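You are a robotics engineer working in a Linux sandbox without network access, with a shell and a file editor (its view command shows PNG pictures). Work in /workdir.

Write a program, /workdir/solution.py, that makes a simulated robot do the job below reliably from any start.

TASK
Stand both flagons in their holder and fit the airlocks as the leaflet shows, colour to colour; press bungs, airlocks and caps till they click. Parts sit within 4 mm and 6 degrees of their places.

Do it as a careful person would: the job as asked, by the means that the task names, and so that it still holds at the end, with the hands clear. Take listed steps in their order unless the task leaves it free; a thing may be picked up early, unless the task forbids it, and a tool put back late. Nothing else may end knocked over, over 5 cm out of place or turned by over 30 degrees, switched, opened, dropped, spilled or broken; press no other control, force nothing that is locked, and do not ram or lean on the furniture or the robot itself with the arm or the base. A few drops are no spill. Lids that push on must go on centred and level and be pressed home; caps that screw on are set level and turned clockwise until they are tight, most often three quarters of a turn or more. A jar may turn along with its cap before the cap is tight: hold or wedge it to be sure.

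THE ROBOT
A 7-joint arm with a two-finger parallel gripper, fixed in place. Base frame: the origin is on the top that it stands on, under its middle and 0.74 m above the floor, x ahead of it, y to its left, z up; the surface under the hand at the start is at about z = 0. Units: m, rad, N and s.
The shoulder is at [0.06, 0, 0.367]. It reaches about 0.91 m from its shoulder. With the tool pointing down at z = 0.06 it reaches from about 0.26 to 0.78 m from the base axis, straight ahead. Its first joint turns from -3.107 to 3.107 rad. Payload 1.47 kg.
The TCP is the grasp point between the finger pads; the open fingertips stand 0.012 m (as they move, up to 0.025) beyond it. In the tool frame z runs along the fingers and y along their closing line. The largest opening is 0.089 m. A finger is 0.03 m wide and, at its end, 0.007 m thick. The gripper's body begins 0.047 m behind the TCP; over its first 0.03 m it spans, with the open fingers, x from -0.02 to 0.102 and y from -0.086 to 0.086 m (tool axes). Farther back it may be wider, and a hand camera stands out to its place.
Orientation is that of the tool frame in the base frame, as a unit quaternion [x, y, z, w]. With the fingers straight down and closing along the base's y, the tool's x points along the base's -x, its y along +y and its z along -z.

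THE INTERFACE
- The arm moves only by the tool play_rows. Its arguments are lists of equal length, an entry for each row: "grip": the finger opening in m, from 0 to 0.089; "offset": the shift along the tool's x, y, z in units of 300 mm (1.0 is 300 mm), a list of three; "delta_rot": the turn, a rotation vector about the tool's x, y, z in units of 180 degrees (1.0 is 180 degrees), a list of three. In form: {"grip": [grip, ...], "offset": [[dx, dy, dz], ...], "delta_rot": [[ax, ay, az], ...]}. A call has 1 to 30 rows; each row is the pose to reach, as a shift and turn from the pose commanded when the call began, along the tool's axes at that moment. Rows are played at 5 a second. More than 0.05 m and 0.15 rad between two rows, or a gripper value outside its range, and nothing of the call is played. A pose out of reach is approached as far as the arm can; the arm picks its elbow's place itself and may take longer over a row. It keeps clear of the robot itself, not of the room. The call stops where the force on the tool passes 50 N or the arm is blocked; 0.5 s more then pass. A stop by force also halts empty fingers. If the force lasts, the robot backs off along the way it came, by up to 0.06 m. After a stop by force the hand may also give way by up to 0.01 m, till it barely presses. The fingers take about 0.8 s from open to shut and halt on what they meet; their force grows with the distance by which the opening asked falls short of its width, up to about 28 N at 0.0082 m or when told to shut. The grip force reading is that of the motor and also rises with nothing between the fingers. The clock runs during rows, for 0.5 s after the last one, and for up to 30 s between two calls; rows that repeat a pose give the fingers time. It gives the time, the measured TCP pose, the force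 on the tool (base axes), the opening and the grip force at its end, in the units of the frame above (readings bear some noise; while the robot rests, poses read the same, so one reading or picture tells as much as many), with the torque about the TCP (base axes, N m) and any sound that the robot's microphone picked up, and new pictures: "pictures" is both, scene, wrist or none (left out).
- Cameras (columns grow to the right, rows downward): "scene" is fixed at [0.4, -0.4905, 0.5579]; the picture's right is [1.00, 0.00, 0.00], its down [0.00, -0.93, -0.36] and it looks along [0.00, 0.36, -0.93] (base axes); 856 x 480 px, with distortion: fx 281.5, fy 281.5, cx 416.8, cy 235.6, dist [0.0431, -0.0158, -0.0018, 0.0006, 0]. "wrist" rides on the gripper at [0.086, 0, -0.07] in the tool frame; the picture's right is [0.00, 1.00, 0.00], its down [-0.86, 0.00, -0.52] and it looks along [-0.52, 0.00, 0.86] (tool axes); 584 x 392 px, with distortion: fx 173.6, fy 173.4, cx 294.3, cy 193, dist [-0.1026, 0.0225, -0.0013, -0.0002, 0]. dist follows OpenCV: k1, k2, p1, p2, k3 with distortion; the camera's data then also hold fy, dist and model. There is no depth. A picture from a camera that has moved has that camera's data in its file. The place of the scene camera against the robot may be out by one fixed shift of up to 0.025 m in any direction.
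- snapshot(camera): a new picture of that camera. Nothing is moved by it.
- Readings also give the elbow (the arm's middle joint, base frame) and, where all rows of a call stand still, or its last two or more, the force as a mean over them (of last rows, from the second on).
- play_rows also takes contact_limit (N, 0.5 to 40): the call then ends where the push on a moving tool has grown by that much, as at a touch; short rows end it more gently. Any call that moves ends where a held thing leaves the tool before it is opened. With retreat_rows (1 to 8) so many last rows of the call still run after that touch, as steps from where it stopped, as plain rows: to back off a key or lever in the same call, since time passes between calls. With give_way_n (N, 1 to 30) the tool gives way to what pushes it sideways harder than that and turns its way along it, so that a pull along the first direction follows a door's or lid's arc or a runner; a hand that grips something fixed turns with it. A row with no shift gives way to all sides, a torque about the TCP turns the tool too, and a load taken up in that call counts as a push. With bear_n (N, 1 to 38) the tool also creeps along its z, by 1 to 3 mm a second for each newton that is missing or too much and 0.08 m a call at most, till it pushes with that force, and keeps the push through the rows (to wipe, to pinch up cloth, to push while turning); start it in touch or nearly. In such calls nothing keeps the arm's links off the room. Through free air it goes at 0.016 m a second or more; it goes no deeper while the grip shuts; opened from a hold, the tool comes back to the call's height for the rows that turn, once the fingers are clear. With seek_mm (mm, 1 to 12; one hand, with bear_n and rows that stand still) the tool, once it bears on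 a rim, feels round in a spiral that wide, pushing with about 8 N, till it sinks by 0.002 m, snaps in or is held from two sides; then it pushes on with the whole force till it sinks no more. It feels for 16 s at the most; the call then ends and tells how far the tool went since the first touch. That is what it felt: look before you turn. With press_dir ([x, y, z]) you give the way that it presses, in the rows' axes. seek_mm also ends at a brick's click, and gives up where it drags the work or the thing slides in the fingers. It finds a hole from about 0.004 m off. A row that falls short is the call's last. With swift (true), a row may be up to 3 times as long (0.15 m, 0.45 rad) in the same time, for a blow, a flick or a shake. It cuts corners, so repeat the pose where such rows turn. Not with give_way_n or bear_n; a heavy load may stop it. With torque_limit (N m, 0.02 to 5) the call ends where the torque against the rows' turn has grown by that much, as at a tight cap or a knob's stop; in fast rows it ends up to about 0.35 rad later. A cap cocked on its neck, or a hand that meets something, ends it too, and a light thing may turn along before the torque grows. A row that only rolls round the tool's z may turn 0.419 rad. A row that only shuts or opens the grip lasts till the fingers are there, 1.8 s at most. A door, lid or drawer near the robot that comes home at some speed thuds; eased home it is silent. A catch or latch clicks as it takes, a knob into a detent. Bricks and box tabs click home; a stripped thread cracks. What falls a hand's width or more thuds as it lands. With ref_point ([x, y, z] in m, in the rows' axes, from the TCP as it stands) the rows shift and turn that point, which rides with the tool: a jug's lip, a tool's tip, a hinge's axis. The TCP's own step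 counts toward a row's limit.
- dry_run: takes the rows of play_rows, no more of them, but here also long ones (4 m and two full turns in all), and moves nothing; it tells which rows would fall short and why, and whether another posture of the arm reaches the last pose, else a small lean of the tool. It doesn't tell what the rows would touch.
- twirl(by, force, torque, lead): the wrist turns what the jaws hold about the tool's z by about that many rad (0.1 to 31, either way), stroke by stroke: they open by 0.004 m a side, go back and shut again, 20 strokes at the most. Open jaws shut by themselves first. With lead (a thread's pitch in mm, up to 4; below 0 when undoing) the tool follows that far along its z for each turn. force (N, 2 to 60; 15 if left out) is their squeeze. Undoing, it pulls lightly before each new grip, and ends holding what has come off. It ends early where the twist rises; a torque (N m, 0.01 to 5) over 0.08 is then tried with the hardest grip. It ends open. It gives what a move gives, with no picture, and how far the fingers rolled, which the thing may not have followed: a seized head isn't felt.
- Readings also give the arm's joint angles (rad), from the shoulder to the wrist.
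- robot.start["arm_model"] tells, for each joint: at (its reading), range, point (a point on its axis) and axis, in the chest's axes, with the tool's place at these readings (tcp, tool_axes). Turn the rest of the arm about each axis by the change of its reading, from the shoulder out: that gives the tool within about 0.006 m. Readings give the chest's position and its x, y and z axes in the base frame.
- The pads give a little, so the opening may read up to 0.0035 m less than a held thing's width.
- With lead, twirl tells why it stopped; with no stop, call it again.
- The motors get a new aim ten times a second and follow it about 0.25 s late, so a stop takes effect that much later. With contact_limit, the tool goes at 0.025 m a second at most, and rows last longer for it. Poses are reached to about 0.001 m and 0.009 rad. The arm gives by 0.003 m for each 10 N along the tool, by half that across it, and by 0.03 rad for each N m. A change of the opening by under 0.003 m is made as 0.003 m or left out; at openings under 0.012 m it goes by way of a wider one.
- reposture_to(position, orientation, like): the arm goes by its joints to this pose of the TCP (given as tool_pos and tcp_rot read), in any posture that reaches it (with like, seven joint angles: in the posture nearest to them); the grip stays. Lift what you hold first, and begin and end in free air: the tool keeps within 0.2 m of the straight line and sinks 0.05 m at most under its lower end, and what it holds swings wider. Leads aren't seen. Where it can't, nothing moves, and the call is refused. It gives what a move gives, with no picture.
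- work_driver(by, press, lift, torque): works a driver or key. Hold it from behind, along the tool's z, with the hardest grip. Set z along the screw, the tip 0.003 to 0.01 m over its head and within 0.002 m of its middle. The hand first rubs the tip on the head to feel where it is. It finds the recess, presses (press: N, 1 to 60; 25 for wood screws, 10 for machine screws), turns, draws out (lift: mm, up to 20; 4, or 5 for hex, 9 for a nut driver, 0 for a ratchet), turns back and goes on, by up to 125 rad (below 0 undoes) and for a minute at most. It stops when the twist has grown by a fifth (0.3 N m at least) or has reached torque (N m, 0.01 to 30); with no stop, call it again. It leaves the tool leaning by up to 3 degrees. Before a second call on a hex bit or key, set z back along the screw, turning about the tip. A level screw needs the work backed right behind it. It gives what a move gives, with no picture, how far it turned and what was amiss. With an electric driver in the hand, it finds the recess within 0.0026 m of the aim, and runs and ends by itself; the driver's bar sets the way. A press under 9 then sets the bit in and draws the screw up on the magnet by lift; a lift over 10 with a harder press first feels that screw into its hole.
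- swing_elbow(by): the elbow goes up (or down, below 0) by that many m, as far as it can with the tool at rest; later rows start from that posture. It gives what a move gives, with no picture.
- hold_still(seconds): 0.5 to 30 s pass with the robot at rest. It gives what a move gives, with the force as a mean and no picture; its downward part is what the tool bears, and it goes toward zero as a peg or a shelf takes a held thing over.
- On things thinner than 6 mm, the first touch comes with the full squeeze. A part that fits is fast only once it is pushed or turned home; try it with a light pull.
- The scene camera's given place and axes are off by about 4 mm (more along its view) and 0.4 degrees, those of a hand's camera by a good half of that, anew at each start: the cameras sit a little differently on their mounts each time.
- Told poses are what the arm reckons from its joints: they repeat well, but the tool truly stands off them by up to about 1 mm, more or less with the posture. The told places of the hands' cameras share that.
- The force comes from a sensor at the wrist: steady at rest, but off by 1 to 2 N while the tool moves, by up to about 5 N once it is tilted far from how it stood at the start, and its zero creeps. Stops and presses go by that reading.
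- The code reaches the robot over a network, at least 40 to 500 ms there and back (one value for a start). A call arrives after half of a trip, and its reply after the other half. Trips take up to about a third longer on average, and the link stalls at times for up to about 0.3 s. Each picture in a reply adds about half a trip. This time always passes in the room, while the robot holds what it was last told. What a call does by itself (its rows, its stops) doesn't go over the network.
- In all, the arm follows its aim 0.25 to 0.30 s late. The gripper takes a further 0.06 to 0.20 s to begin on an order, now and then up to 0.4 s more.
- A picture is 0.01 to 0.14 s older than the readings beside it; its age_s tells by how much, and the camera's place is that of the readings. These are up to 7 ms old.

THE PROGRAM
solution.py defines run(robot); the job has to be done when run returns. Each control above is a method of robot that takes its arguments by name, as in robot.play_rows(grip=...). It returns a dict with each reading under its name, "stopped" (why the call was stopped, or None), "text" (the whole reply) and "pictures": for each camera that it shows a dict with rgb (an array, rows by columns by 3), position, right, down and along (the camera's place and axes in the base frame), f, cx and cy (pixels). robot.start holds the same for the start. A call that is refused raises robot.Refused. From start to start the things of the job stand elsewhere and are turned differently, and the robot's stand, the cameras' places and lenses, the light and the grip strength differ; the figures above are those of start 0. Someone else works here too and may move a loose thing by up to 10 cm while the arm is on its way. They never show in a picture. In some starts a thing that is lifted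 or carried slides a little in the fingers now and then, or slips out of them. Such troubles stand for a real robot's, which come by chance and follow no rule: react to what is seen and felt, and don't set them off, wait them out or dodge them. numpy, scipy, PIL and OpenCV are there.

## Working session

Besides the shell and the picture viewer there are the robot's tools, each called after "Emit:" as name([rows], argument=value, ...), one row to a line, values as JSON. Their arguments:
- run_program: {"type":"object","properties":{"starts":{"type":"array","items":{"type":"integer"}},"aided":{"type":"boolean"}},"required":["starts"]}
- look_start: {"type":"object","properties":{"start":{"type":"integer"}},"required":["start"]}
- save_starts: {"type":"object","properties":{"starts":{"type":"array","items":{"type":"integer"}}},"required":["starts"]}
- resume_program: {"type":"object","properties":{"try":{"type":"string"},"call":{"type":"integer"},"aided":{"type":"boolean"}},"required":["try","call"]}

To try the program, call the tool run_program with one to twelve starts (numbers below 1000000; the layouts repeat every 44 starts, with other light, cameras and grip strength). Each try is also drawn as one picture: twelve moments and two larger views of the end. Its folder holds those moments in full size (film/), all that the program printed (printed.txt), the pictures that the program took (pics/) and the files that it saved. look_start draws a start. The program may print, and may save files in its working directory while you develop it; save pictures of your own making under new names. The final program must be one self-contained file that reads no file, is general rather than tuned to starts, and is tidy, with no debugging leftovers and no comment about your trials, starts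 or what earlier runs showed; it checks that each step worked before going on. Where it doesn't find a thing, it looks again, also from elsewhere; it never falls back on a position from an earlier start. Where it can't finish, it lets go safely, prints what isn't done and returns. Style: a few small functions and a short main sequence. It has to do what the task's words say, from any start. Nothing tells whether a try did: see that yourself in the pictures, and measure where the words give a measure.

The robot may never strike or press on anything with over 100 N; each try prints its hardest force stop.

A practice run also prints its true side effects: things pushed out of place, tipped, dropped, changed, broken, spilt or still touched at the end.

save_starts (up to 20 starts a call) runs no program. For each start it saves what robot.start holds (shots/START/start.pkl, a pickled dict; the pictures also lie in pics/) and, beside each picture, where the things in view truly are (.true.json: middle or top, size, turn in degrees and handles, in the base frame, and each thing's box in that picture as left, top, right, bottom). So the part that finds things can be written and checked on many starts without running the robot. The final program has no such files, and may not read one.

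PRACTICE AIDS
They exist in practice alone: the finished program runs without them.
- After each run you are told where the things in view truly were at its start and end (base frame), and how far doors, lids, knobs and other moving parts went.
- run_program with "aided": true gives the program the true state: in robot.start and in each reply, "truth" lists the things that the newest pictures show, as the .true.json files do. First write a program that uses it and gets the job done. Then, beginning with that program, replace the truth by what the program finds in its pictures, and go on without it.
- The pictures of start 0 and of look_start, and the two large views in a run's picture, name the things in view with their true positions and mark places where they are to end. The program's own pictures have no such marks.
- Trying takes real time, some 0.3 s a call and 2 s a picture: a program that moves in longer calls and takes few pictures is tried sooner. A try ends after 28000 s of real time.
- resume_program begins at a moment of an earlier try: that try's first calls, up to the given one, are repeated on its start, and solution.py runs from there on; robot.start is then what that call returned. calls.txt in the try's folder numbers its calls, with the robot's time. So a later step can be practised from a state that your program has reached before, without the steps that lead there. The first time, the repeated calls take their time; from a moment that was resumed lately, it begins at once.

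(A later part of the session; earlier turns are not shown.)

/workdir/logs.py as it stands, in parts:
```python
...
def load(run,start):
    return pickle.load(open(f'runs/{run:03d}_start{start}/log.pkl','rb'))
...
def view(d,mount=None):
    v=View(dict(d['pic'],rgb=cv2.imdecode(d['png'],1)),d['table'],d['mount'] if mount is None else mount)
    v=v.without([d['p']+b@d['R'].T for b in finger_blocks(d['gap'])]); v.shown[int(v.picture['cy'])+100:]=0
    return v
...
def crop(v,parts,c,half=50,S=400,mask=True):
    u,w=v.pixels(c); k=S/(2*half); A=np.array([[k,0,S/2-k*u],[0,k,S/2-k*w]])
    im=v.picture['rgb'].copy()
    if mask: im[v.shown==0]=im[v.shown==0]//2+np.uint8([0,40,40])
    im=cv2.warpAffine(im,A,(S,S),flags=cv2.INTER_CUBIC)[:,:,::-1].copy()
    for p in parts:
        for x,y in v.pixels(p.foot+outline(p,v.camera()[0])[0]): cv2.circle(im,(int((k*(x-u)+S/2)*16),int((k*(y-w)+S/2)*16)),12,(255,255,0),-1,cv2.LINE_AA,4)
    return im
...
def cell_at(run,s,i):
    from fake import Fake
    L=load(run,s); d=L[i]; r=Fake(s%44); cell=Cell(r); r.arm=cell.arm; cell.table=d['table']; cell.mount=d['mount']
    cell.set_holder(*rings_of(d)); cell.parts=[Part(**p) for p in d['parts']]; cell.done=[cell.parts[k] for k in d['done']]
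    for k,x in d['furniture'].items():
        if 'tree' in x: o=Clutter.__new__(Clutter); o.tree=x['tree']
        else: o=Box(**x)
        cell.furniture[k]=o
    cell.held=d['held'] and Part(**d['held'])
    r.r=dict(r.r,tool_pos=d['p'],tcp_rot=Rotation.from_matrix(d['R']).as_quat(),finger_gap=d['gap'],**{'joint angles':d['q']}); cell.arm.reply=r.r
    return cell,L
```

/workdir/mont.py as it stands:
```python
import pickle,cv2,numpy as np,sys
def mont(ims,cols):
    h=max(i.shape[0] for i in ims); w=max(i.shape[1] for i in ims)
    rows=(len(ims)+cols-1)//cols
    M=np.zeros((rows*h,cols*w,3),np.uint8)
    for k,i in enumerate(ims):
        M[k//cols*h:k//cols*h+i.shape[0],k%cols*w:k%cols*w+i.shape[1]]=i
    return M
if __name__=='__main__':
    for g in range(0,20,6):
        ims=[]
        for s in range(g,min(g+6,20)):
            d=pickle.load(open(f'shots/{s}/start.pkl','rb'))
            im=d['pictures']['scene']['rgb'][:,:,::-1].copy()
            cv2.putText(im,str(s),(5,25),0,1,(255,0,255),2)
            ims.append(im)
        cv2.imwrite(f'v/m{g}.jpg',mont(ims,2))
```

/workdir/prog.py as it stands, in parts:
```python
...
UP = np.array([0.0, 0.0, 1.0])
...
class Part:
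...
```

Emit:
run_program(starts=[92461,130,246057,935687,231063,626994,652450,65638,879523,286602,659085,79156], aided=true)

```text
start 92461: the program ran to its end; ended at 1887 s after 815 calls; force stops 0; side effects: none; picture: runs/042_start92461/film.png
truly, at the start (base frame, m): flower brew flagon middle [0.246, -0.266, 0.068], turned -154.0 degrees; airlock bell middle [0.639, -0.271, 0.016], turned 75.0 degrees; root brew flagon middle [0.729, -0.37, 0.068], turned 36.0 degrees; airlock bell middle [0.392, -0.049, 0.016], turned -137.0 degrees; yellow bung middle [0.461, -0.429, 0.014], turned -18.0 degrees; yellow airlock middle [0.37, -0.087, 0.017], turned -72.0 degrees; yellow airlock cap middle [0.657, -0.151, 0.006], turned 71.0 degrees; red bung middle [0.145, -0.23, 0.014], turned 66.0 degrees; red airlock middle [0.732, -0.137, 0.017], turned -75.0 degrees; red airlock cap middle [0.327, -0.422, 0.006], turned -161.0 degrees; airlock block middle [0.46, -0.367, 0.017], turned -180.0 degrees
truly, at the end (base frame, m): flower brew flagon middle [0.523, -0.241, 0.08], turned -86.0 degrees; airlock bell middle [0.525, -0.24, 0.196], turned -73.0 degrees; root brew flagon middle [0.399, -0.241, 0.08], turned 159.0 degrees; airlock bell middle [0.51, -0.328, 0.011], turned 179.0 degrees; yellow bung middle [0.523, -0.241, 0.147], turned -1.0 degrees; yellow airlock middle [0.523, -0.241, 0.177], turned -73.0 degrees; yellow airlock cap middle [0.657, -0.151, 0.006], turned 71.0 degrees; red bung middle [0.399, -0.241, 0.147], turned 141.0 degrees; red airlock middle [0.399, -0.241, 0.177], turned -132.0 degrees; red airlock cap middle [0.327, -0.422, 0.006], turned -161.0 degrees; leaf blotter middle [0.842, -0.287, 0.016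], turned -90.0 degrees; short slatted rest middle [0.885, -0.287, 0.007], turned -180.0 degrees; corrugated card middle [0.928, -0.287, 0.016], turned -90.0 degrees; airlock block middle [0.46, -0.367, 0.017], turned 180.0 degrees; wing nut middle [1.055, -0.342, 0.009], turned -165.0 degrees; airlock leaflet middle [0.472, -0.582, 0.133], turned 180.0 degrees
Setback: the red flagon is not where it was.
Setback: the red flagon did not come up (stopped in row 5: the held thing left the tool; the commanded pose is now the measured one).
Setback: the red flagon is not where it was.
Setback: the red flagon did not go in.
Setback: the arm was stopped on its way (the held thing left the tool; the commanded pose is now the measured one).
Setback: the yellow bell does not sit in its place.
Setback: the arm was stopped on its way (the held thing left the tool; the commanded pose is now the measured one).
Setback: the red bell is not in sight.
Setback: the red bell is not in sight.
Setback: the red bell is not in sight.
Setback: the red bell is not where it was.
Setback: the red bell is not in sight.
Setback: the red bell is not in sight.
Setback: the red bell is not in sight.
Stopped after too many setbacks. Not done: red bell, yellow cap, red cap

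start 130: the program ran to its end; ended at 697 s after 341 calls; force stops 0; side effects: none; picture: runs/042_start130/film.png
truly, at the start (base frame, m): flower brew flagon middle [0.378, -0.043, 0.068], turned -41.0 degrees; airlock bell middle [0.468, -0.143, 0.016], turned 129.0 degrees; root brew flagon middle [0.346, -0.423, 0.068], turned 155.0 degrees; airlock bell middle [0.202, -0.02, 0.016], turned 105.0 degrees; yellow bung middle [0.585, -0.282, 0.014], turned -161.0 degrees; yellow airlock middle [0.471, -0.251, 0.017], turned 125.0 degrees; yellow airlock cap middle [0.403, -0.332, 0.006], turned 55.0 degrees; red bung middle [0.309, 0.062, 0.014], turned 35.0 degrees; red airlock middle [0.372, -0.222, 0.033], turned 93.0 degrees; red airlock cap middle [0.162, -0.279, 0.006], turned 41.0 degrees; airlock leaflet middle [0.109, -0.438, 0.133], turned 135.0 degrees; airlock block middle [0.242, -0.267, 0.017], turned 135.0 degrees
truly, at the end (base frame, m): flower brew flagon middle [0.374, -0.223, 0.08], turned -86.0 degrees; airlock bell middle [0.375, -0.224, 0.196], turned 82.0 degrees; root brew flagon middle [0.288, -0.135, 0.08], turned -70.0 degrees; airlock bell middle [0.289, -0.134, 0.196], turned 131.0 degrees; yellow bung middle [0.374, -0.223, 0.147], turned 155.0 degrees; yellow airlock middle [0.374, -0.223, 0.177], turned 74.0 degrees; yellow airlock cap middle [0.374, -0.223, 0.212], turned 93.0 degrees; red bung middle [0.288, -0.135, 0.147], turned -12.0 degrees; red airlock middle [0.288, -0.135, 0.177], turned -106.0 degrees; red airlock cap middle [0.288, -0.135, 0.212], turned -11.0 degrees; airlock block middle [0.242, -0.267, 0.017], turned 135.0 degrees; airlock leaflet middle [0.109, -0.438, 0.133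], turned 135.0 degrees
Both flagons stand in the holder with their airlocks fitted.

start 246057: the program ran to its end; ended at 608 s after 323 calls; force stops 0; side effects: none; picture: runs/042_start246057/film.png
truly, at the start (base frame, m): flower brew flagon middle [0.192, -0.111, 0.068], turned 53.0 degrees; airlock bell middle [0.116, -0.732, 0.016], turned -60.0 degrees; root brew flagon middle [-0.008, -0.713, 0.068], turned 3.0 degrees; airlock bell middle [0.28, -0.531, 0.016], turned -106.0 degrees; yellow bung middle [0.091, -0.449, 0.014], turned -8.0 degrees; yellow airlock middle [0.014, -0.581, 0.017], turned 52.0 degrees; yellow airlock cap middle [0.123, -0.623, 0.006], turned -56.0 degrees; red bung middle [0.226, -0.375, 0.014], turned 82.0 degrees; red airlock middle [0.134, -0.292, 0.017], turned 114.0 degrees; red airlock cap middle [0.258, -0.283, 0.006], turned 162.0 degrees; airlock block middle [0.033, -0.46, 0.017], turned 90.0 degrees; airlock leaflet middle [-0.162, -0.509, 0.133], turned 89.0 degrees
truly, at the end (base frame, m): flower brew flagon middle [0.157, -0.523, 0.08], turned -64.0 degrees; root brew flagon middle [0.157, -0.398, 0.08], turned -42.0 degrees; yellow bung middle [0.157, -0.523, 0.147], turned -1.0 degrees; yellow airlock middle [0.157, -0.523, 0.177], turned 15.0 degrees; yellow airlock cap middle [0.157, -0.523, 0.212], turned -26.0 degrees; red bung middle [0.157, -0.398, 0.147], turned 62.0 degrees; red airlock middle [0.157, -0.398, 0.177], turned 39.0 degrees; red airlock cap middle [0.157, -0.398, 0.212], turned 176.0 degrees; airlock block middle [0.033, -0.46, 0.017], turned 90.0 degrees; airlock leaflet middle [-0.162, -0.509, 0.133], turned 89.0 degrees
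Both flagons stand in the holder with their airlocks fitted.

start 935687: the program ran to its end; ended at 596 s after 315 calls; force stops 0; side effects: none; picture: runs/042_start935687/film.png
truly, at the start (base frame, m): flower brew flagon middle [0.19, -0.126, 0.068], turned 113.0 degrees; airlock bell middle [0.299, -0.414, 0.016], turned 16.0 degrees; root brew flagon middle [0.149, -0.621, 0.068], turned -57.0 degrees; airlock bell middle [0.031, -0.248, 0.016], turned 144.0 degrees; yellow bung middle [0.395, -0.575, 0.014], turned -84.0 degrees; yellow airlock middle [0.18, -0.554, 0.017], turned 94.0 degrees; yellow airlock cap middle [0.023, -0.475, 0.006], turned 177.0 degrees; red bung middle [0.381, -0.258, 0.014], turned -44.0 degrees; red airlock middle [0.148, -0.255, 0.027], turned -131.0 degrees; red airlock cap middle [0.089, -0.468, 0.006], turned 126.0 degrees; airlock leaflet middle [-0.121, -0.36, 0.133], turned 90.0 degrees; airlock block middle [0.083, -0.36, 0.017], turned 90.0 degrees; leaf blotter middle [0.163, -0.742, 0.016], turned 180.0 degrees
truly, at the end (base frame, m): flower brew flagon middle [0.209, -0.423, 0.08], turned 151.0 degrees; root brew flagon middle [0.209, -0.298, 0.08], turned 26.0 degrees; airlock bell middle [0.21, -0.299, 0.196], turned -164.0 degrees; yellow bung middle [0.209, -0.423, 0.147], turned -39.0 degrees; yellow airlock middle [0.209, -0.423, 0.177], turned 163.0 degrees; yellow airlock cap middle [0.209, -0.423, 0.212], turned -137.0 degrees; red bung middle [0.209, -0.298, 0.147], turned -59.0 degrees; red airlock middle [0.209, -0.298, 0.177], turned 6.0 degrees; red airlock cap middle [0.209, -0.298, 0.212], turned 110.0 degrees; airlock block middle [0.083, -0.36, 0.017],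 turned 90.0 degrees; airlock leaflet middle [-0.121, -0.36, 0.133], turned 90.0 degrees
Both flagons stand in the holder with their airlocks fitted.

start 231063: the program ran to its end; ended at 596 s after 321 calls; force stops 0; side effects: none; picture: runs/042_start231063/film.png
truly, at the start (base frame, m): flower brew flagon middle [0.205, -0.27, 0.068], turned 131.0 degrees; airlock bell middle [0.258, -0.593, 0.016], turned -128.0 degrees; root brew flagon middle [0.154, -0.666, 0.068], turned -104.0 degrees; airlock bell middle [0.21, -0.366, 0.016], turned -44.0 degrees; yellow bung middle [0.022, -0.751, 0.014], turned -21.0 degrees; yellow airlock middle [0.018, -0.579, 0.017], turned 36.0 degrees; yellow airlock cap middle [0.249, -0.758, 0.006], turned 62.0 degrees; red bung middle [-0.081, -0.509, 0.014], turned 169.0 degrees; red airlock middle [0.001, -0.654, 0.017], turned -29.0 degrees; red airlock cap middle [-0.032, -0.245, 0.006], turned 103.0 degrees; airlock leaflet middle [-0.218, -0.392, 0.133], turned 89.0 degrees; airlock block middle [-0.017, -0.46, 0.017], turned 90.0 degrees
truly, at the end (base frame, m): flower brew flagon middle [0.108, -0.521, 0.08], turned 154.0 degrees; root brew flagon middle [0.107, -0.398, 0.08], turned -126.0 degrees; yellow bung middle [0.108, -0.521, 0.147], turned -60.0 degrees; yellow airlock middle [0.108, -0.521, 0.177], turned -1.0 degrees; yellow airlock cap middle [0.108, -0.521, 0.212], turned 2.0 degrees; red bung middle [0.107, -0.398, 0.147], turned -139.0 degrees; red airlock middle [0.107, -0.398, 0.177], turned -14.0 degrees; red airlock cap middle [0.107, -0.398, 0.212], turned 173.0 degrees; airlock block middle [-0.017, -0.46, 0.017], turned 90.0 degrees; airlock leaflet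 middle [-0.218, -0.392, 0.133], turned 89.0 degrees
Both flagons stand in the holder with their airlocks fitted.

start 626994: the program ran to its end; ended at 830 s after 383 calls; force stops 0; side effects: none; picture: runs/042_start626994/film.png
truly, at the start (base frame, m): flower brew flagon middle [0.057, -0.268, 0.068], turned 134.0 degrees; airlock bell middle [0.295, -0.58, 0.016], turned -56.0 degrees; root brew flagon middle [0.458, -0.41, 0.068], turned 126.0 degrees; airlock bell middle [0.185, -0.243, 0.016], turned -87.0 degrees; yellow bung middle [0.404, -0.52, 0.014], turned 177.0 degrees; yellow airlock middle [0.083, -0.411, 0.017], turned -2.0 degrees; yellow airlock cap middle [0.333, -0.369, 0.006], turned -17.0 degrees; red bung middle [0.278, -0.33, 0.014], turned 115.0 degrees; red airlock middle [0.22, -0.617, 0.017], turned 80.0 degrees; red airlock cap middle [0.009, -0.415, 0.006], turned 134.0 degrees; airlock block middle [0.132, -0.484, 0.017], turned 128.0 degrees; airlock leaflet middle [0.041, -0.688, 0.133], turned 141.0 degrees
truly, at the end (base frame, m): flower brew flagon middle [0.268, -0.469, 0.08], turned -171.0 degrees; airlock bell middle [0.182, -0.382, 0.196], turned -60.0 degrees; root brew flagon middle [0.18, -0.382, 0.08], turned 44.0 degrees; yellow bung middle [0.268, -0.469, 0.147], turned 140.0 degrees; yellow airlock middle [0.268, -0.469, 0.177], turned 14.0 degrees; yellow airlock cap middle [0.268, -0.469, 0.212], turned -61.0 degrees; red bung middle [0.18, -0.382, 0.147], turned 118.0 degrees; red airlock middle [0.18, -0.382, 0.177], turned 21.0 degrees; red airlock cap middle [0.18, -0.382, 0.212], turned 144.0 degrees; airlock block middle [0.132, -0.484, 0.017], turned 128.0 degrees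; airlock leaflet middle [0.041, -0.688, 0.133], turned 141.0 degrees
Setback: the red flagon is not where it was.
Setback: the arm was stopped on its way (the held thing left the tool; the commanded pose is now the measured one).
Both flagons stand in the holder with their airlocks fitted.

start 652450: the program ran to its end; ended at 749 s after 358 calls; force stops 0; side effects: none; picture: runs/042_start652450/film.png
truly, at the start (base frame, m): flower brew flagon middle [0.396, -0.042, 0.068], turned -3.0 degrees; airlock bell middle [0.587, -0.504, 0.016], turned 73.0 degrees; root brew flagon middle [0.379, -0.515, 0.068], turned 127.0 degrees; airlock bell middle [0.101, -0.296, 0.016], turned 148.0 degrees; yellow bung middle [0.571, -0.331, 0.014], turned -163.0 degrees; yellow airlock middle [0.502, -0.445, 0.017], turned -75.0 degrees; yellow airlock cap middle [0.503, -0.279, 0.006], turned -59.0 degrees; red bung middle [0.184, -0.243, 0.014], turned -29.0 degrees; red airlock middle [0.519, -0.334, 0.017], turned -41.0 degrees; red airlock cap middle [0.49, -0.141, 0.006], turned -168.0 degrees; airlock block middle [0.278, -0.373, 0.017], turned 135.0 degrees; airlock leaflet middle [0.12, -0.518, 0.133], turned 135.0 degrees
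truly, at the end (base frame, m): flower brew flagon middle [0.41, -0.329, 0.08], turned -11.0 degrees; airlock bell middle [0.323, -0.24, 0.196], turned 163.0 degrees; root brew flagon middle [0.321, -0.241, 0.08], turned 95.0 degrees; airlock bell middle [0.41, -0.33, 0.196], turned 148.0 degrees; yellow bung middle [0.41, -0.329, 0.147], turned 161.0 degrees; yellow airlock middle [0.41, -0.329, 0.177], turned -135.0 degrees; yellow airlock cap middle [0.41, -0.329, 0.212], turned -76.0 degrees; red bung middle [0.321, -0.241, 0.147], turned 33.0 degrees; red airlock middle [0.321, -0.241, 0.177], turned -53.0 degrees; red airlock cap middle [0.321, -0.241, 0.212], turned -160.0 degrees; airlock block middle [0.278, -0.373, 0.017], turned 135.0 degrees; airlock leaflet middle [0.12, -0.518, 0.133], turned 135.0 degrees
Setback: the fingers met something by the red airlock.
Both flagons stand in the holder with their airlocks fitted.

start 65638: the program ran to its end; ended at 1324 s after 632 calls; force stops 0; side effects: brew block was pushed out of place; picture: runs/042_start65638/film.png
truly, at the start (base frame, m): flower brew flagon middle [0.469, -0.114, 0.068], turned -148.0 degrees; airlock bell middle [0.534, 0.369, 0.016], turned 19.0 degrees; root brew flagon middle [0.695, 0.277, 0.068], turned -134.0 degrees; airlock bell middle [0.262, 0.088, 0.016], turned -131.0 degrees; yellow bung middle [0.444, 0.277, 0.014], turned 29.0 degrees; yellow airlock middle [0.421, 0.212, 0.017], turned -51.0 degrees; yellow airlock cap middle [0.671, 0.161, 0.006], turned -127.0 degrees; red bung middle [0.313, 0.135, 0.014], turned 70.0 degrees; red airlock middle [0.465, 0.343, 0.017], turned 179.0 degrees; red airlock cap middle [0.37, -0.069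, 0.006], turned 4.0 degrees; airlock block middle [0.585, 0.066, 0.017], turned -135.0 degrees; airlock leaflet middle [0.734, -0.088, 0.133], turned -134.0 degrees
truly, at the end (base frame, m): flower brew flagon middle [0.54, 0.197, 0.08], turned 53.0 degrees; airlock bell middle [0.541, 0.197, 0.196], turned 1.0 degrees; root brew flagon middle [0.452, 0.11, 0.08], turned -80.0 degrees; airlock bell middle [0.456, 0.109, 0.196], turned -90.0 degrees; yellow bung middle [0.54, 0.197, 0.147], turned 30.0 degrees; yellow airlock middle [0.54, 0.197, 0.177], turned -60.0 degrees; yellow airlock cap middle [0.54, 0.197, 0.212], turned -154.0 degrees; red bung middle [0.452, 0.11, 0.147], turned 77.0 degrees; red airlock middle [0.452, 0.11, 0.177], turned 122.0 degrees; red airlock cap middle [0.452, 0.11, 0.212], turned -144.0 degrees; airlock block middle [0.617, 0.016, 0.017], turned -167.0 degrees; airlock leaflet middle [0.734, -0.088, 0.133], turned -134.0 degrees
Setback: the arm was stopped on its way (the held thing left the tool; the commanded pose is now the measured one).
Setback: the yellow cap is not where it was.
Setback: the arm was stopped on its way (the held thing left the tool; the commanded pose is now the measured one).
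Setback: the red cap did not go in.
Both flagons stand in the holder with their airlocks fitted.

start 879523: the program ran to its end; ended at 959 s after 499 calls; force stops 0; side effects: none; picture: runs/042_start879523/film.png
truly, at the start (base frame, m): flower brew flagon middle [0.428, -0.003, 0.068], turned 52.0 degrees; airlock bell middle [0.389, -0.319, 0.016], turned 139.0 degrees; root brew flagon middle [0.507, -0.39, 0.068], turned -59.0 degrees; airlock bell middle [0.332, 0.077, 0.016], turned 116.0 degrees; yellow bung middle [0.672, -0.185, 0.014], turned 89.0 degrees; yellow airlock middle [0.342, -0.149, 0.049], turned 49.0 degrees; yellow airlock cap middle [0.388, -0.418, 0.006], turned -116.0 degrees; red bung middle [0.212, -0.159, 0.014], turned -42.0 degrees; red airlock middle [0.275, -0.194, 0.051], turned 86.0 degrees; red airlock cap middle [0.496, -0.111, 0.006], turned -43.0 degrees; airlock leaflet middle [0.136, -0.387, 0.133], turned 137.0 degrees; airlock block middle [0.294, -0.226, 0.017], turned 120.0 degrees; leaf blotter middle [0.64, -0.48, 0.016], turned -135.0 degrees; short slatted rest middle [0.67, -0.511, 0.007], turned 135.0 degrees
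truly, at the end (base frame, m): flower brew flagon middle [0.445, -0.221, 0.08], turned 35.0 degrees; airlock bell middle [0.359, -0.134, 0.196], turned 122.0 degrees; root brew flagon middle [0.358, -0.135, 0.08], turned -94.0 degrees; airlock bell middle [0.445, -0.221, 0.196], turned 104.0 degrees; yellow bung middle [0.445, -0.221, 0.147], turned 26.0 degrees; yellow airlock middle [0.445, -0.221, 0.177], turned 122.0 degrees; yellow airlock cap middle [0.445, -0.221, 0.212], turned -56.0 degrees; red bung middle [0.358, -0.135, 0.147], turned 27.0 degrees; red airlock middle [0.358, -0.135, 0.177], turned 121.0 degrees; red airlock cap middle [0.358, -0.135, 0.212], turned -82.0 degrees; airlock block middle [0.294, -0.227, 0.017], turned 120.0 degrees; airlock leaflet middle [0.136, -0.387, 0.133], turned 137.0 degrees
Setback: the red cap does not sit in its place.
Both flagons stand in the holder with their airlocks fitted.

start 286602: the program ran to its end; ended at 955 s after 457 calls; force stops 0; side effects: none; picture: runs/042_start286602/film.png
truly, at the start (base frame, m): flower brew flagon middle [0.231, -0.194, 0.068], turned -57.0 degrees; airlock bell middle [0.538, -0.079, 0.016], turned 67.0 degrees; root brew flagon middle [0.663, -0.299, 0.068], turned -124.0 degrees; airlock bell middle [0.402, -0.013, 0.016], turned -94.0 degrees; yellow bung middle [0.491, -0.445, 0.014], turned 133.0 degrees; yellow airlock middle [0.316, -0.131, 0.017], turned 142.0 degrees; yellow airlock cap middle [0.633, -0.449, 0.006], turned -118.0 degrees; red bung middle [0.288, 0.004, 0.014], turned 88.0 degrees; red airlock middle [0.49, -0.277, 0.049], turned -10.0 degrees; red airlock cap middle [0.474, -0.115, 0.006], turned 150.0 degrees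; airlock block middle [0.349, -0.302, 0.017], turned 135.0 degrees; airlock leaflet middle [0.296, -0.52, 0.133], turned 136.0 degrees
truly, at the end (base frame, m): flower brew flagon middle [0.481, -0.258, 0.08], turned -87.0 degrees; airlock bell middle [0.481, -0.259, 0.196], turned 30.0 degrees; root brew flagon middle [0.392, -0.171, 0.08], turned -162.0 degrees; airlock bell middle [0.393, -0.171, 0.196], turned -90.0 degrees; yellow bung middle [0.481, -0.258, 0.147], turned 164.0 degrees; yellow airlock middle [0.481, -0.258, 0.177], turned -166.0 degrees; yellow airlock cap middle [0.481, -0.258, 0.212], turned -70.0 degrees; red bung middle [0.392, -0.171, 0.147], turned 21.0 degrees; red airlock middle [0.392, -0.171, 0.177], turned -27.0 degrees; red airlock cap middle [0.392, -0.171, 0.212], turned 128.0 degrees; airlock block middle [0.349, -0.302, 0.017], turned 135.0 degrees; airlock leaflet middle [0.296, -0.52, 0.133], turned 136.0 degrees
Setback: the fingers met something by the yellow airlock.
Setback: the fingers met something by the yellow airlock.
Setback: the fingers met something by the yellow airlock.
Both flagons stand in the holder with their airlocks fitted.

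start 659085: the program ran to its end; ended at 735 s after 351 calls; force stops 0; side effects: none; picture: runs/042_start659085/film.png
truly, at the start (base frame, m): flower brew flagon middle [0.192, -0.111, 0.068], turned 53.0 degrees; airlock bell middle [0.116, -0.732, 0.016], turned -60.0 degrees; root brew flagon middle [-0.008, -0.713, 0.068], turned 3.0 degrees; airlock bell middle [0.28, -0.531, 0.016], turned -106.0 degrees; yellow bung middle [0.091, -0.449, 0.014], turned -8.0 degrees; yellow airlock middle [0.014, -0.581, 0.017], turned 52.0 degrees; yellow airlock cap middle [0.123, -0.623, 0.006], turned -56.0 degrees; red bung middle [0.226, -0.375, 0.014], turned 82.0 degrees; red airlock middle [0.134, -0.292, 0.017], turned 114.0 degrees; red airlock cap middle [0.258, -0.283, 0.006], turned 162.0 degrees; airlock block middle [0.033, -0.46, 0.017], turned 90.0 degrees; airlock leaflet middle [-0.162, -0.509, 0.133], turned 89.0 degrees
truly, at the end (base frame, m): flower brew flagon middle [0.158, -0.523, 0.08], turned 115.0 degrees; airlock bell middle [0.159, -0.401, 0.196], turned 0.0 degrees; root brew flagon middle [0.157, -0.399, 0.08], turned -50.0 degrees; airlock bell middle [0.159, -0.524, 0.196], turned -107.0 degrees; yellow bung middle [0.158, -0.523, 0.147], turned -8.0 degrees; yellow airlock middle [0.158, -0.523, 0.177], turned 14.0 degrees; yellow airlock cap middle [0.158, -0.523, 0.212], turned -25.0 degrees; red bung middle [0.157, -0.399, 0.147], turned 70.0 degrees; red airlock middle [0.157, -0.399, 0.177], turned 41.0 degrees; red airlock cap middle [0.157, -0.399, 0.212], turned 176.0 degrees; airlock block middle [0.033, -0.46, 0.017], turned 90.0 degrees; airlock leaflet middle [-0.162, -0.509, 0.133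], turned 89.0 degrees
Setback: the yellow flagon did not come up (stopped in row 5: the held thing left the tool; the commanded pose is now the measured one).
Setback: the yellow flagon does not sit in its place.
Both flagons stand in the holder with their airlocks fitted.

start 79156: the program ran to its end; ended at 567 s after 312 calls; force stops 0; side effects: none; picture: runs/042_start79156/film.png
truly, at the start (base frame, m): flower brew flagon middle [0.085, -0.208, 0.068], turned 80.0 degrees; airlock bell middle [0.378, -0.687, 0.016], turned 60.0 degrees; root brew flagon middle [0.366, -0.392, 0.068], turned 82.0 degrees; airlock bell middle [0.174, -0.023, 0.016], turned -180.0 degrees; yellow bung middle [0.107, -0.585, 0.014], turned 141.0 degrees; yellow airlock middle [0.305, -0.183, 0.017], turned -81.0 degrees; yellow airlock cap middle [0.262, -0.657, 0.006], turned -21.0 degrees; red bung middle [0.353, -0.517, 0.014], turned -120.0 degrees; red airlock middle [0.267, -0.652, 0.028], turned -95.0 degrees; red airlock cap middle [0.381, -0.242, 0.006], turned -62.0 degrees; airlock leaflet middle [-0.126, -0.414, 0.133], turned 90.0 degrees; airlock block middle [0.083, -0.41, 0.017], turned 90.0 degrees
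truly, at the end (base frame, m): flower brew flagon middle [0.209, -0.471, 0.08], turned 154.0 degrees; root brew flagon middle [0.209, -0.347, 0.08], turned 82.0 degrees; yellow bung middle [0.209, -0.471, 0.147], turned 141.0 degrees; yellow airlock cap middle [0.209, -0.471, 0.212], turned -66.0 degrees; red bung middle [0.209, -0.347, 0.147], turned -173.0 degrees; red airlock middle [0.209, -0.347, 0.177], turned -144.0 degrees; red airlock cap middle [0.209, -0.347, 0.212], turned -115.0 degrees; airlock block middle [0.083, -0.41, 0.017], turned 90.0 degrees; airlock leaflet middle [-0.126, -0.414, 0.133], turned 90.0 degrees
Both flagons stand in the holder with their airlocks fitted.
```

```bash
cd /workdir
timeout 200 python3 - <<'E'
from logs import *
L=load(42,65638); last=None
for i,d in enumerate(L):
    for x in d['truth'] or []:
        if 'block' in x['name'] and (last is None or np.linalg.norm(np.subtract(x['centre'],last))>.002):
            last=x['centre']; b=d['furniture'] and d['furniture'].get('block'); print(i,d['tag'],len(d['done']),x['centre'],'model',b and b['centre'])
print('model block per look',[(i,bool(d['furniture'] and 'block' in d['furniture'])) for i,d in enumerate(L) if i in (9,10,30,60,len(L)-1)])
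E
grep -n "^!!\|nudge\|^pick\|^put_down\|^insert" runs/042_start65638/trace.txt | grep -v "!! fit" | cut -c1-70 | tail -32
```

```text
0 ['find_holder', 'survey', 'persist'] 0 [0.585, 0.066, 0.017] model {}
11 ['look_at', 'look_round', 'find_near'] 0 [0.617, 0.016, 0.017] model [0.584 0.065 0.   ]
model block per look [(9, True), (10, True), (30, True), (60, True), (118, True)]
171:pick yellow flagon ok
191:put_down ok
236:pick yellow flagon ok
251:insert yellow flagon ok
271:pick red flagon ok
283:insert red flagon ok
303:pick yellow bung ok
315:insert yellow bung ok
353:pick red bung ok
365:insert red bung ok
403:pick yellow airlock ok
417:insert yellow airlock ok
458:pick red airlock ok
473:insert red airlock ok
511:pick yellow bell ok
524:insert yellow bell ok
545:pick red bell ok
558:insert red bell ok
572:!! pick the yellow cap is not where it was
635:pick yellow cap ok
649:insert yellow cap ok
687:pick red cap ok
690:!! insert the arm was stopped on its way (the held thing left the 
764:pick red cap ok
783:put_down ok
833:pick red cap ok
847:!! insert the red cap did not go in
871:put_down ok
983:pick red cap ok
1005:put_down ok
1055:pick red cap ok
1070:insert red cap ok
```

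```bash
cd /workdir; f=runs/042_start65638/trace.txt; n=$(grep -n "^!!" $f | head -1 | cut -d: -f1); sed -n "$((n-11)),$((n+3))p" $f | cut -c1-120; grep "refine yellow flagon n[36]" $f | head -4 | cut -c1-120; grep "^search" $f | head -2 | cut -c1-120; timeout 100 python3 - <<'E'
from logs import *
L=load(42,65638)
ims=[cv2.imdecode(L[i]['png'],1)[:300,:,::-1] for i in (10,11,12,13)]
cv2.imwrite('v/a.jpg',cv2.resize(np.vstack([np.hstack(ims[:2]),np.hstack(ims[2:])]),None,fx=.8,fy=.8,interpolation=cv2.INTER_AREA))
E
```

```text
refine yellow flagon n1 3.0 foot [ 468.5 -112.9   -0. ] tilt 0.0 err [-0.5  1.1 -0.5] truetilt 0
refine yellow flagon n1 3.1 foot [ 468.5 -112.9   -0. ] tilt 0.0 err [-0.5  1.1 -0.5] truetilt 0
  32 shift close_in p [ 467.9 -112.9  166.9] F [-0.3  0.1 -0.1] gap 62.1 
LOOK 10 close_in pick
refine yellow flagon n1 3.0 foot [ 468.6 -112.4   -0. ] tilt 0.0 err [-0.4  1.6 -0.5] truetilt 0
refine yellow flagon n1 3.1 foot [ 468.6 -112.4   -0. ] tilt 0.0 err [-0.4  1.6 -0.5] truetilt 0
  34 shift close_in p [ 468.5 -112.4  131.7] F [-0.3  0.3  0. ] gap 62.1 
  35 stay grip p [ 468.9 -112.8  131.9] F [ 0.5 -0.3  0. ] gap 38.3 
  36 shift pick p [ 468.7 -112.7  181.8] F [-0.1  0.2 -5.1] gap 38.3 
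pick yellow flagon ok
  37 reposture travel p [543.6 165.1 242.7] F [-1.2  4.1  0. ] gap 5.5 the held thing left the tool; the commanded pose 
!! insert the arm was stopped on its way (the held thing left the tool; the commanded pose is now the measured one)
!! fit the arm was stopped on its way (the held thing left the tool; the commanded pose is now the measured one)
  38 shift let_go p [545.4 157.3 292.1] F [-0.1  0.   0.1] gap 0.0 
  39 stay grip p [545.4 157.3 291.8] F [0.  0.2 0. ] gap 4.1 
refine yellow flagon n3 0.4 foot [665.3 188.3  -0. ] tilt 0.0 err [-37.7  -0.7  32.5] truetilt 90
refine yellow flagon n3 0.2 foot [662.7 214.8   0. ] tilt 0.0 err [-40.3  25.8  32.5] truetilt 90
refine yellow flagon n3 0.2 foot [678.8 168.4  -0. ] tilt 0.0 err [-24.2 -20.6  32.5] truetilt 90
refine yellow flagon n3 0.2 foot [634.6 198.1  -0. ] tilt 0.0 err [-68.4   9.1  32.5] truetilt 90
search yellow flagon ok [643.8 223.6  38.1] [ 0.9 -0.5 -0. ] err [-1.7 -0.7  1.9] truetilt 90
search red flagon ok [ 367.5 -200.     0. ] [0. 0. 1.] err [-0.5 -0.  -0.5] truetilt 0
```

View /workdir/v/a.jpg

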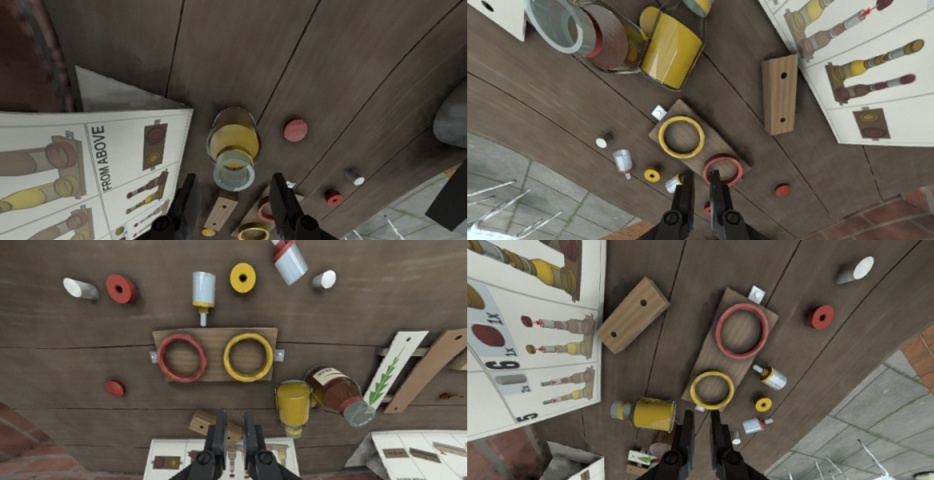

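```bash
cd /workdir; f=runs/042_start92461/trace.txt; n=$(grep -n "^pick red bell" $f | head -1 | cut -d: -f1); tail -n +$n $f | grep "red bell\|^!!\|^LOOK.*close_in" | grep -v "choose_grip\|!! fit" | awk '!/refine/ || $5>0.7' | cut -c1-112 | head -24; cat > t16.py <<'E'
from logs import *
import sys
L=load(42,92461); I=[i for i,d in enumerate(L) if len(d['done'])==7 and d['tag'][2]=='overview'][:8]
cell,L=cell_at(42,92461,I[0]); V=[view(L[i]) for i in I]
p=Part('bell','red',np.array([.510,-.328,.011]),UP); print(I)
cv2.imwrite('v/a.jpg',mont([crop(v,[],p.foot,40,170) for v in V],8))
print([x for d in L[I[0]:] for x in d['truth'] or [] if 'bell' in x['name'] and x['centre'][2]<.1][:1])
E
timeout 200 python3 t16.py | cut -c1-300
```

```text
pick red bell ok
!! insert the arm was stopped on its way (the held thing left the tool; the commanded pose is now the measured o
refine red bell n3 0.8 foot [ 504.9 -309.    26.1] tilt 85.9 err [-7.1  3.2 16.3] truetilt 90
refine red bell n8 1.0 foot [ 825.1 -372.6   21. ] tilt 77.6 err [313.  -29.1  13.4] truetilt 90
refine red bell n8 1.0 foot [ 825.1 -372.6   21. ] tilt 77.6 err [313.  -29.1  13.4] truetilt 90
refine red bell n3 0.8 foot [ 824.2 -216.8   20.7] tilt 79.7 err [312.4 126.8  12.6] truetilt 90
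!! search the red bell is not in sight
refine red bell n8 1.1 foot [ 826.9 -384.5   19.6] tilt 86.8 err [315.9 -40.5   9.5] truetilt 90
refine red bell n8 1.0 foot [ 824.2 -370.5   22. ] tilt 80.2 err [312.4 -26.9  13.7] truetilt 90
refine red bell n3 0.9 foot [ 586.1 -229.7    7.7] tilt 100.4 err [76.5 82.6 -6.2] truetilt 90
!! search the red bell is not in sight
!! search the red bell is not in sight
refine red bell n8 1.2 foot [ 511.2 -312.1   12.9] tilt 91.7 err [ 0.6 -0.1  1.4] truetilt 90
search red bell ok [ 510.1 -342.3   12. ] [0. 1. 0.] err [0.7 1.7 1.5] truetilt 90
LOOK 146 close_in pick
LOOK 147 close_in pick
!! pick the red bell is not where it was
refine red bell n3 0.9 foot [ 334.7 -241.5    0. ] tilt 0.0 err [-175.3   86.5    5. ] truetilt 90
refine red bell n3 0.9 foot [ 587.3 -239.5    0. ] tilt 0.0 err [77.3 88.5  5. ] truetilt 90
refine red bell n3 1.1 foot [ 344.3 -242.7    8.1] tilt 90.2 err [-181.7   84.3   -2.9] truetilt 90
refine red bell n3 0.9 foot [ 334.7 -241.5    0. ] tilt 0.0 err [-175.3   86.5    5. ] truetilt 90
refine red bell n3 0.9 foot [ 587.3 -239.5    0. ] tilt 0.0 err [77.3 88.5  5. ] truetilt 90
refine red bell n8 1.1 foot [ 510.8 -312.5   12.4] tilt 91.7 err [ 0.4 -0.5  0.9] truetilt 90
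refine red bell n3 1.0 foot [ 587.6 -239.7   -0. ] tilt 0.0 err [77.6 88.3  5. ] truetilt 90
[94, 95, 96, 97, 98, 99, 100, 101]
[{'name': 'airlock bell', 'centre': [0.51, -0.328, 0.011], 'size': [0.022, 0.022, 0.032], 'yaw': 179.0, 'tilt': 90, 'foot_top_z': [-0.002, 0.024]}]
```

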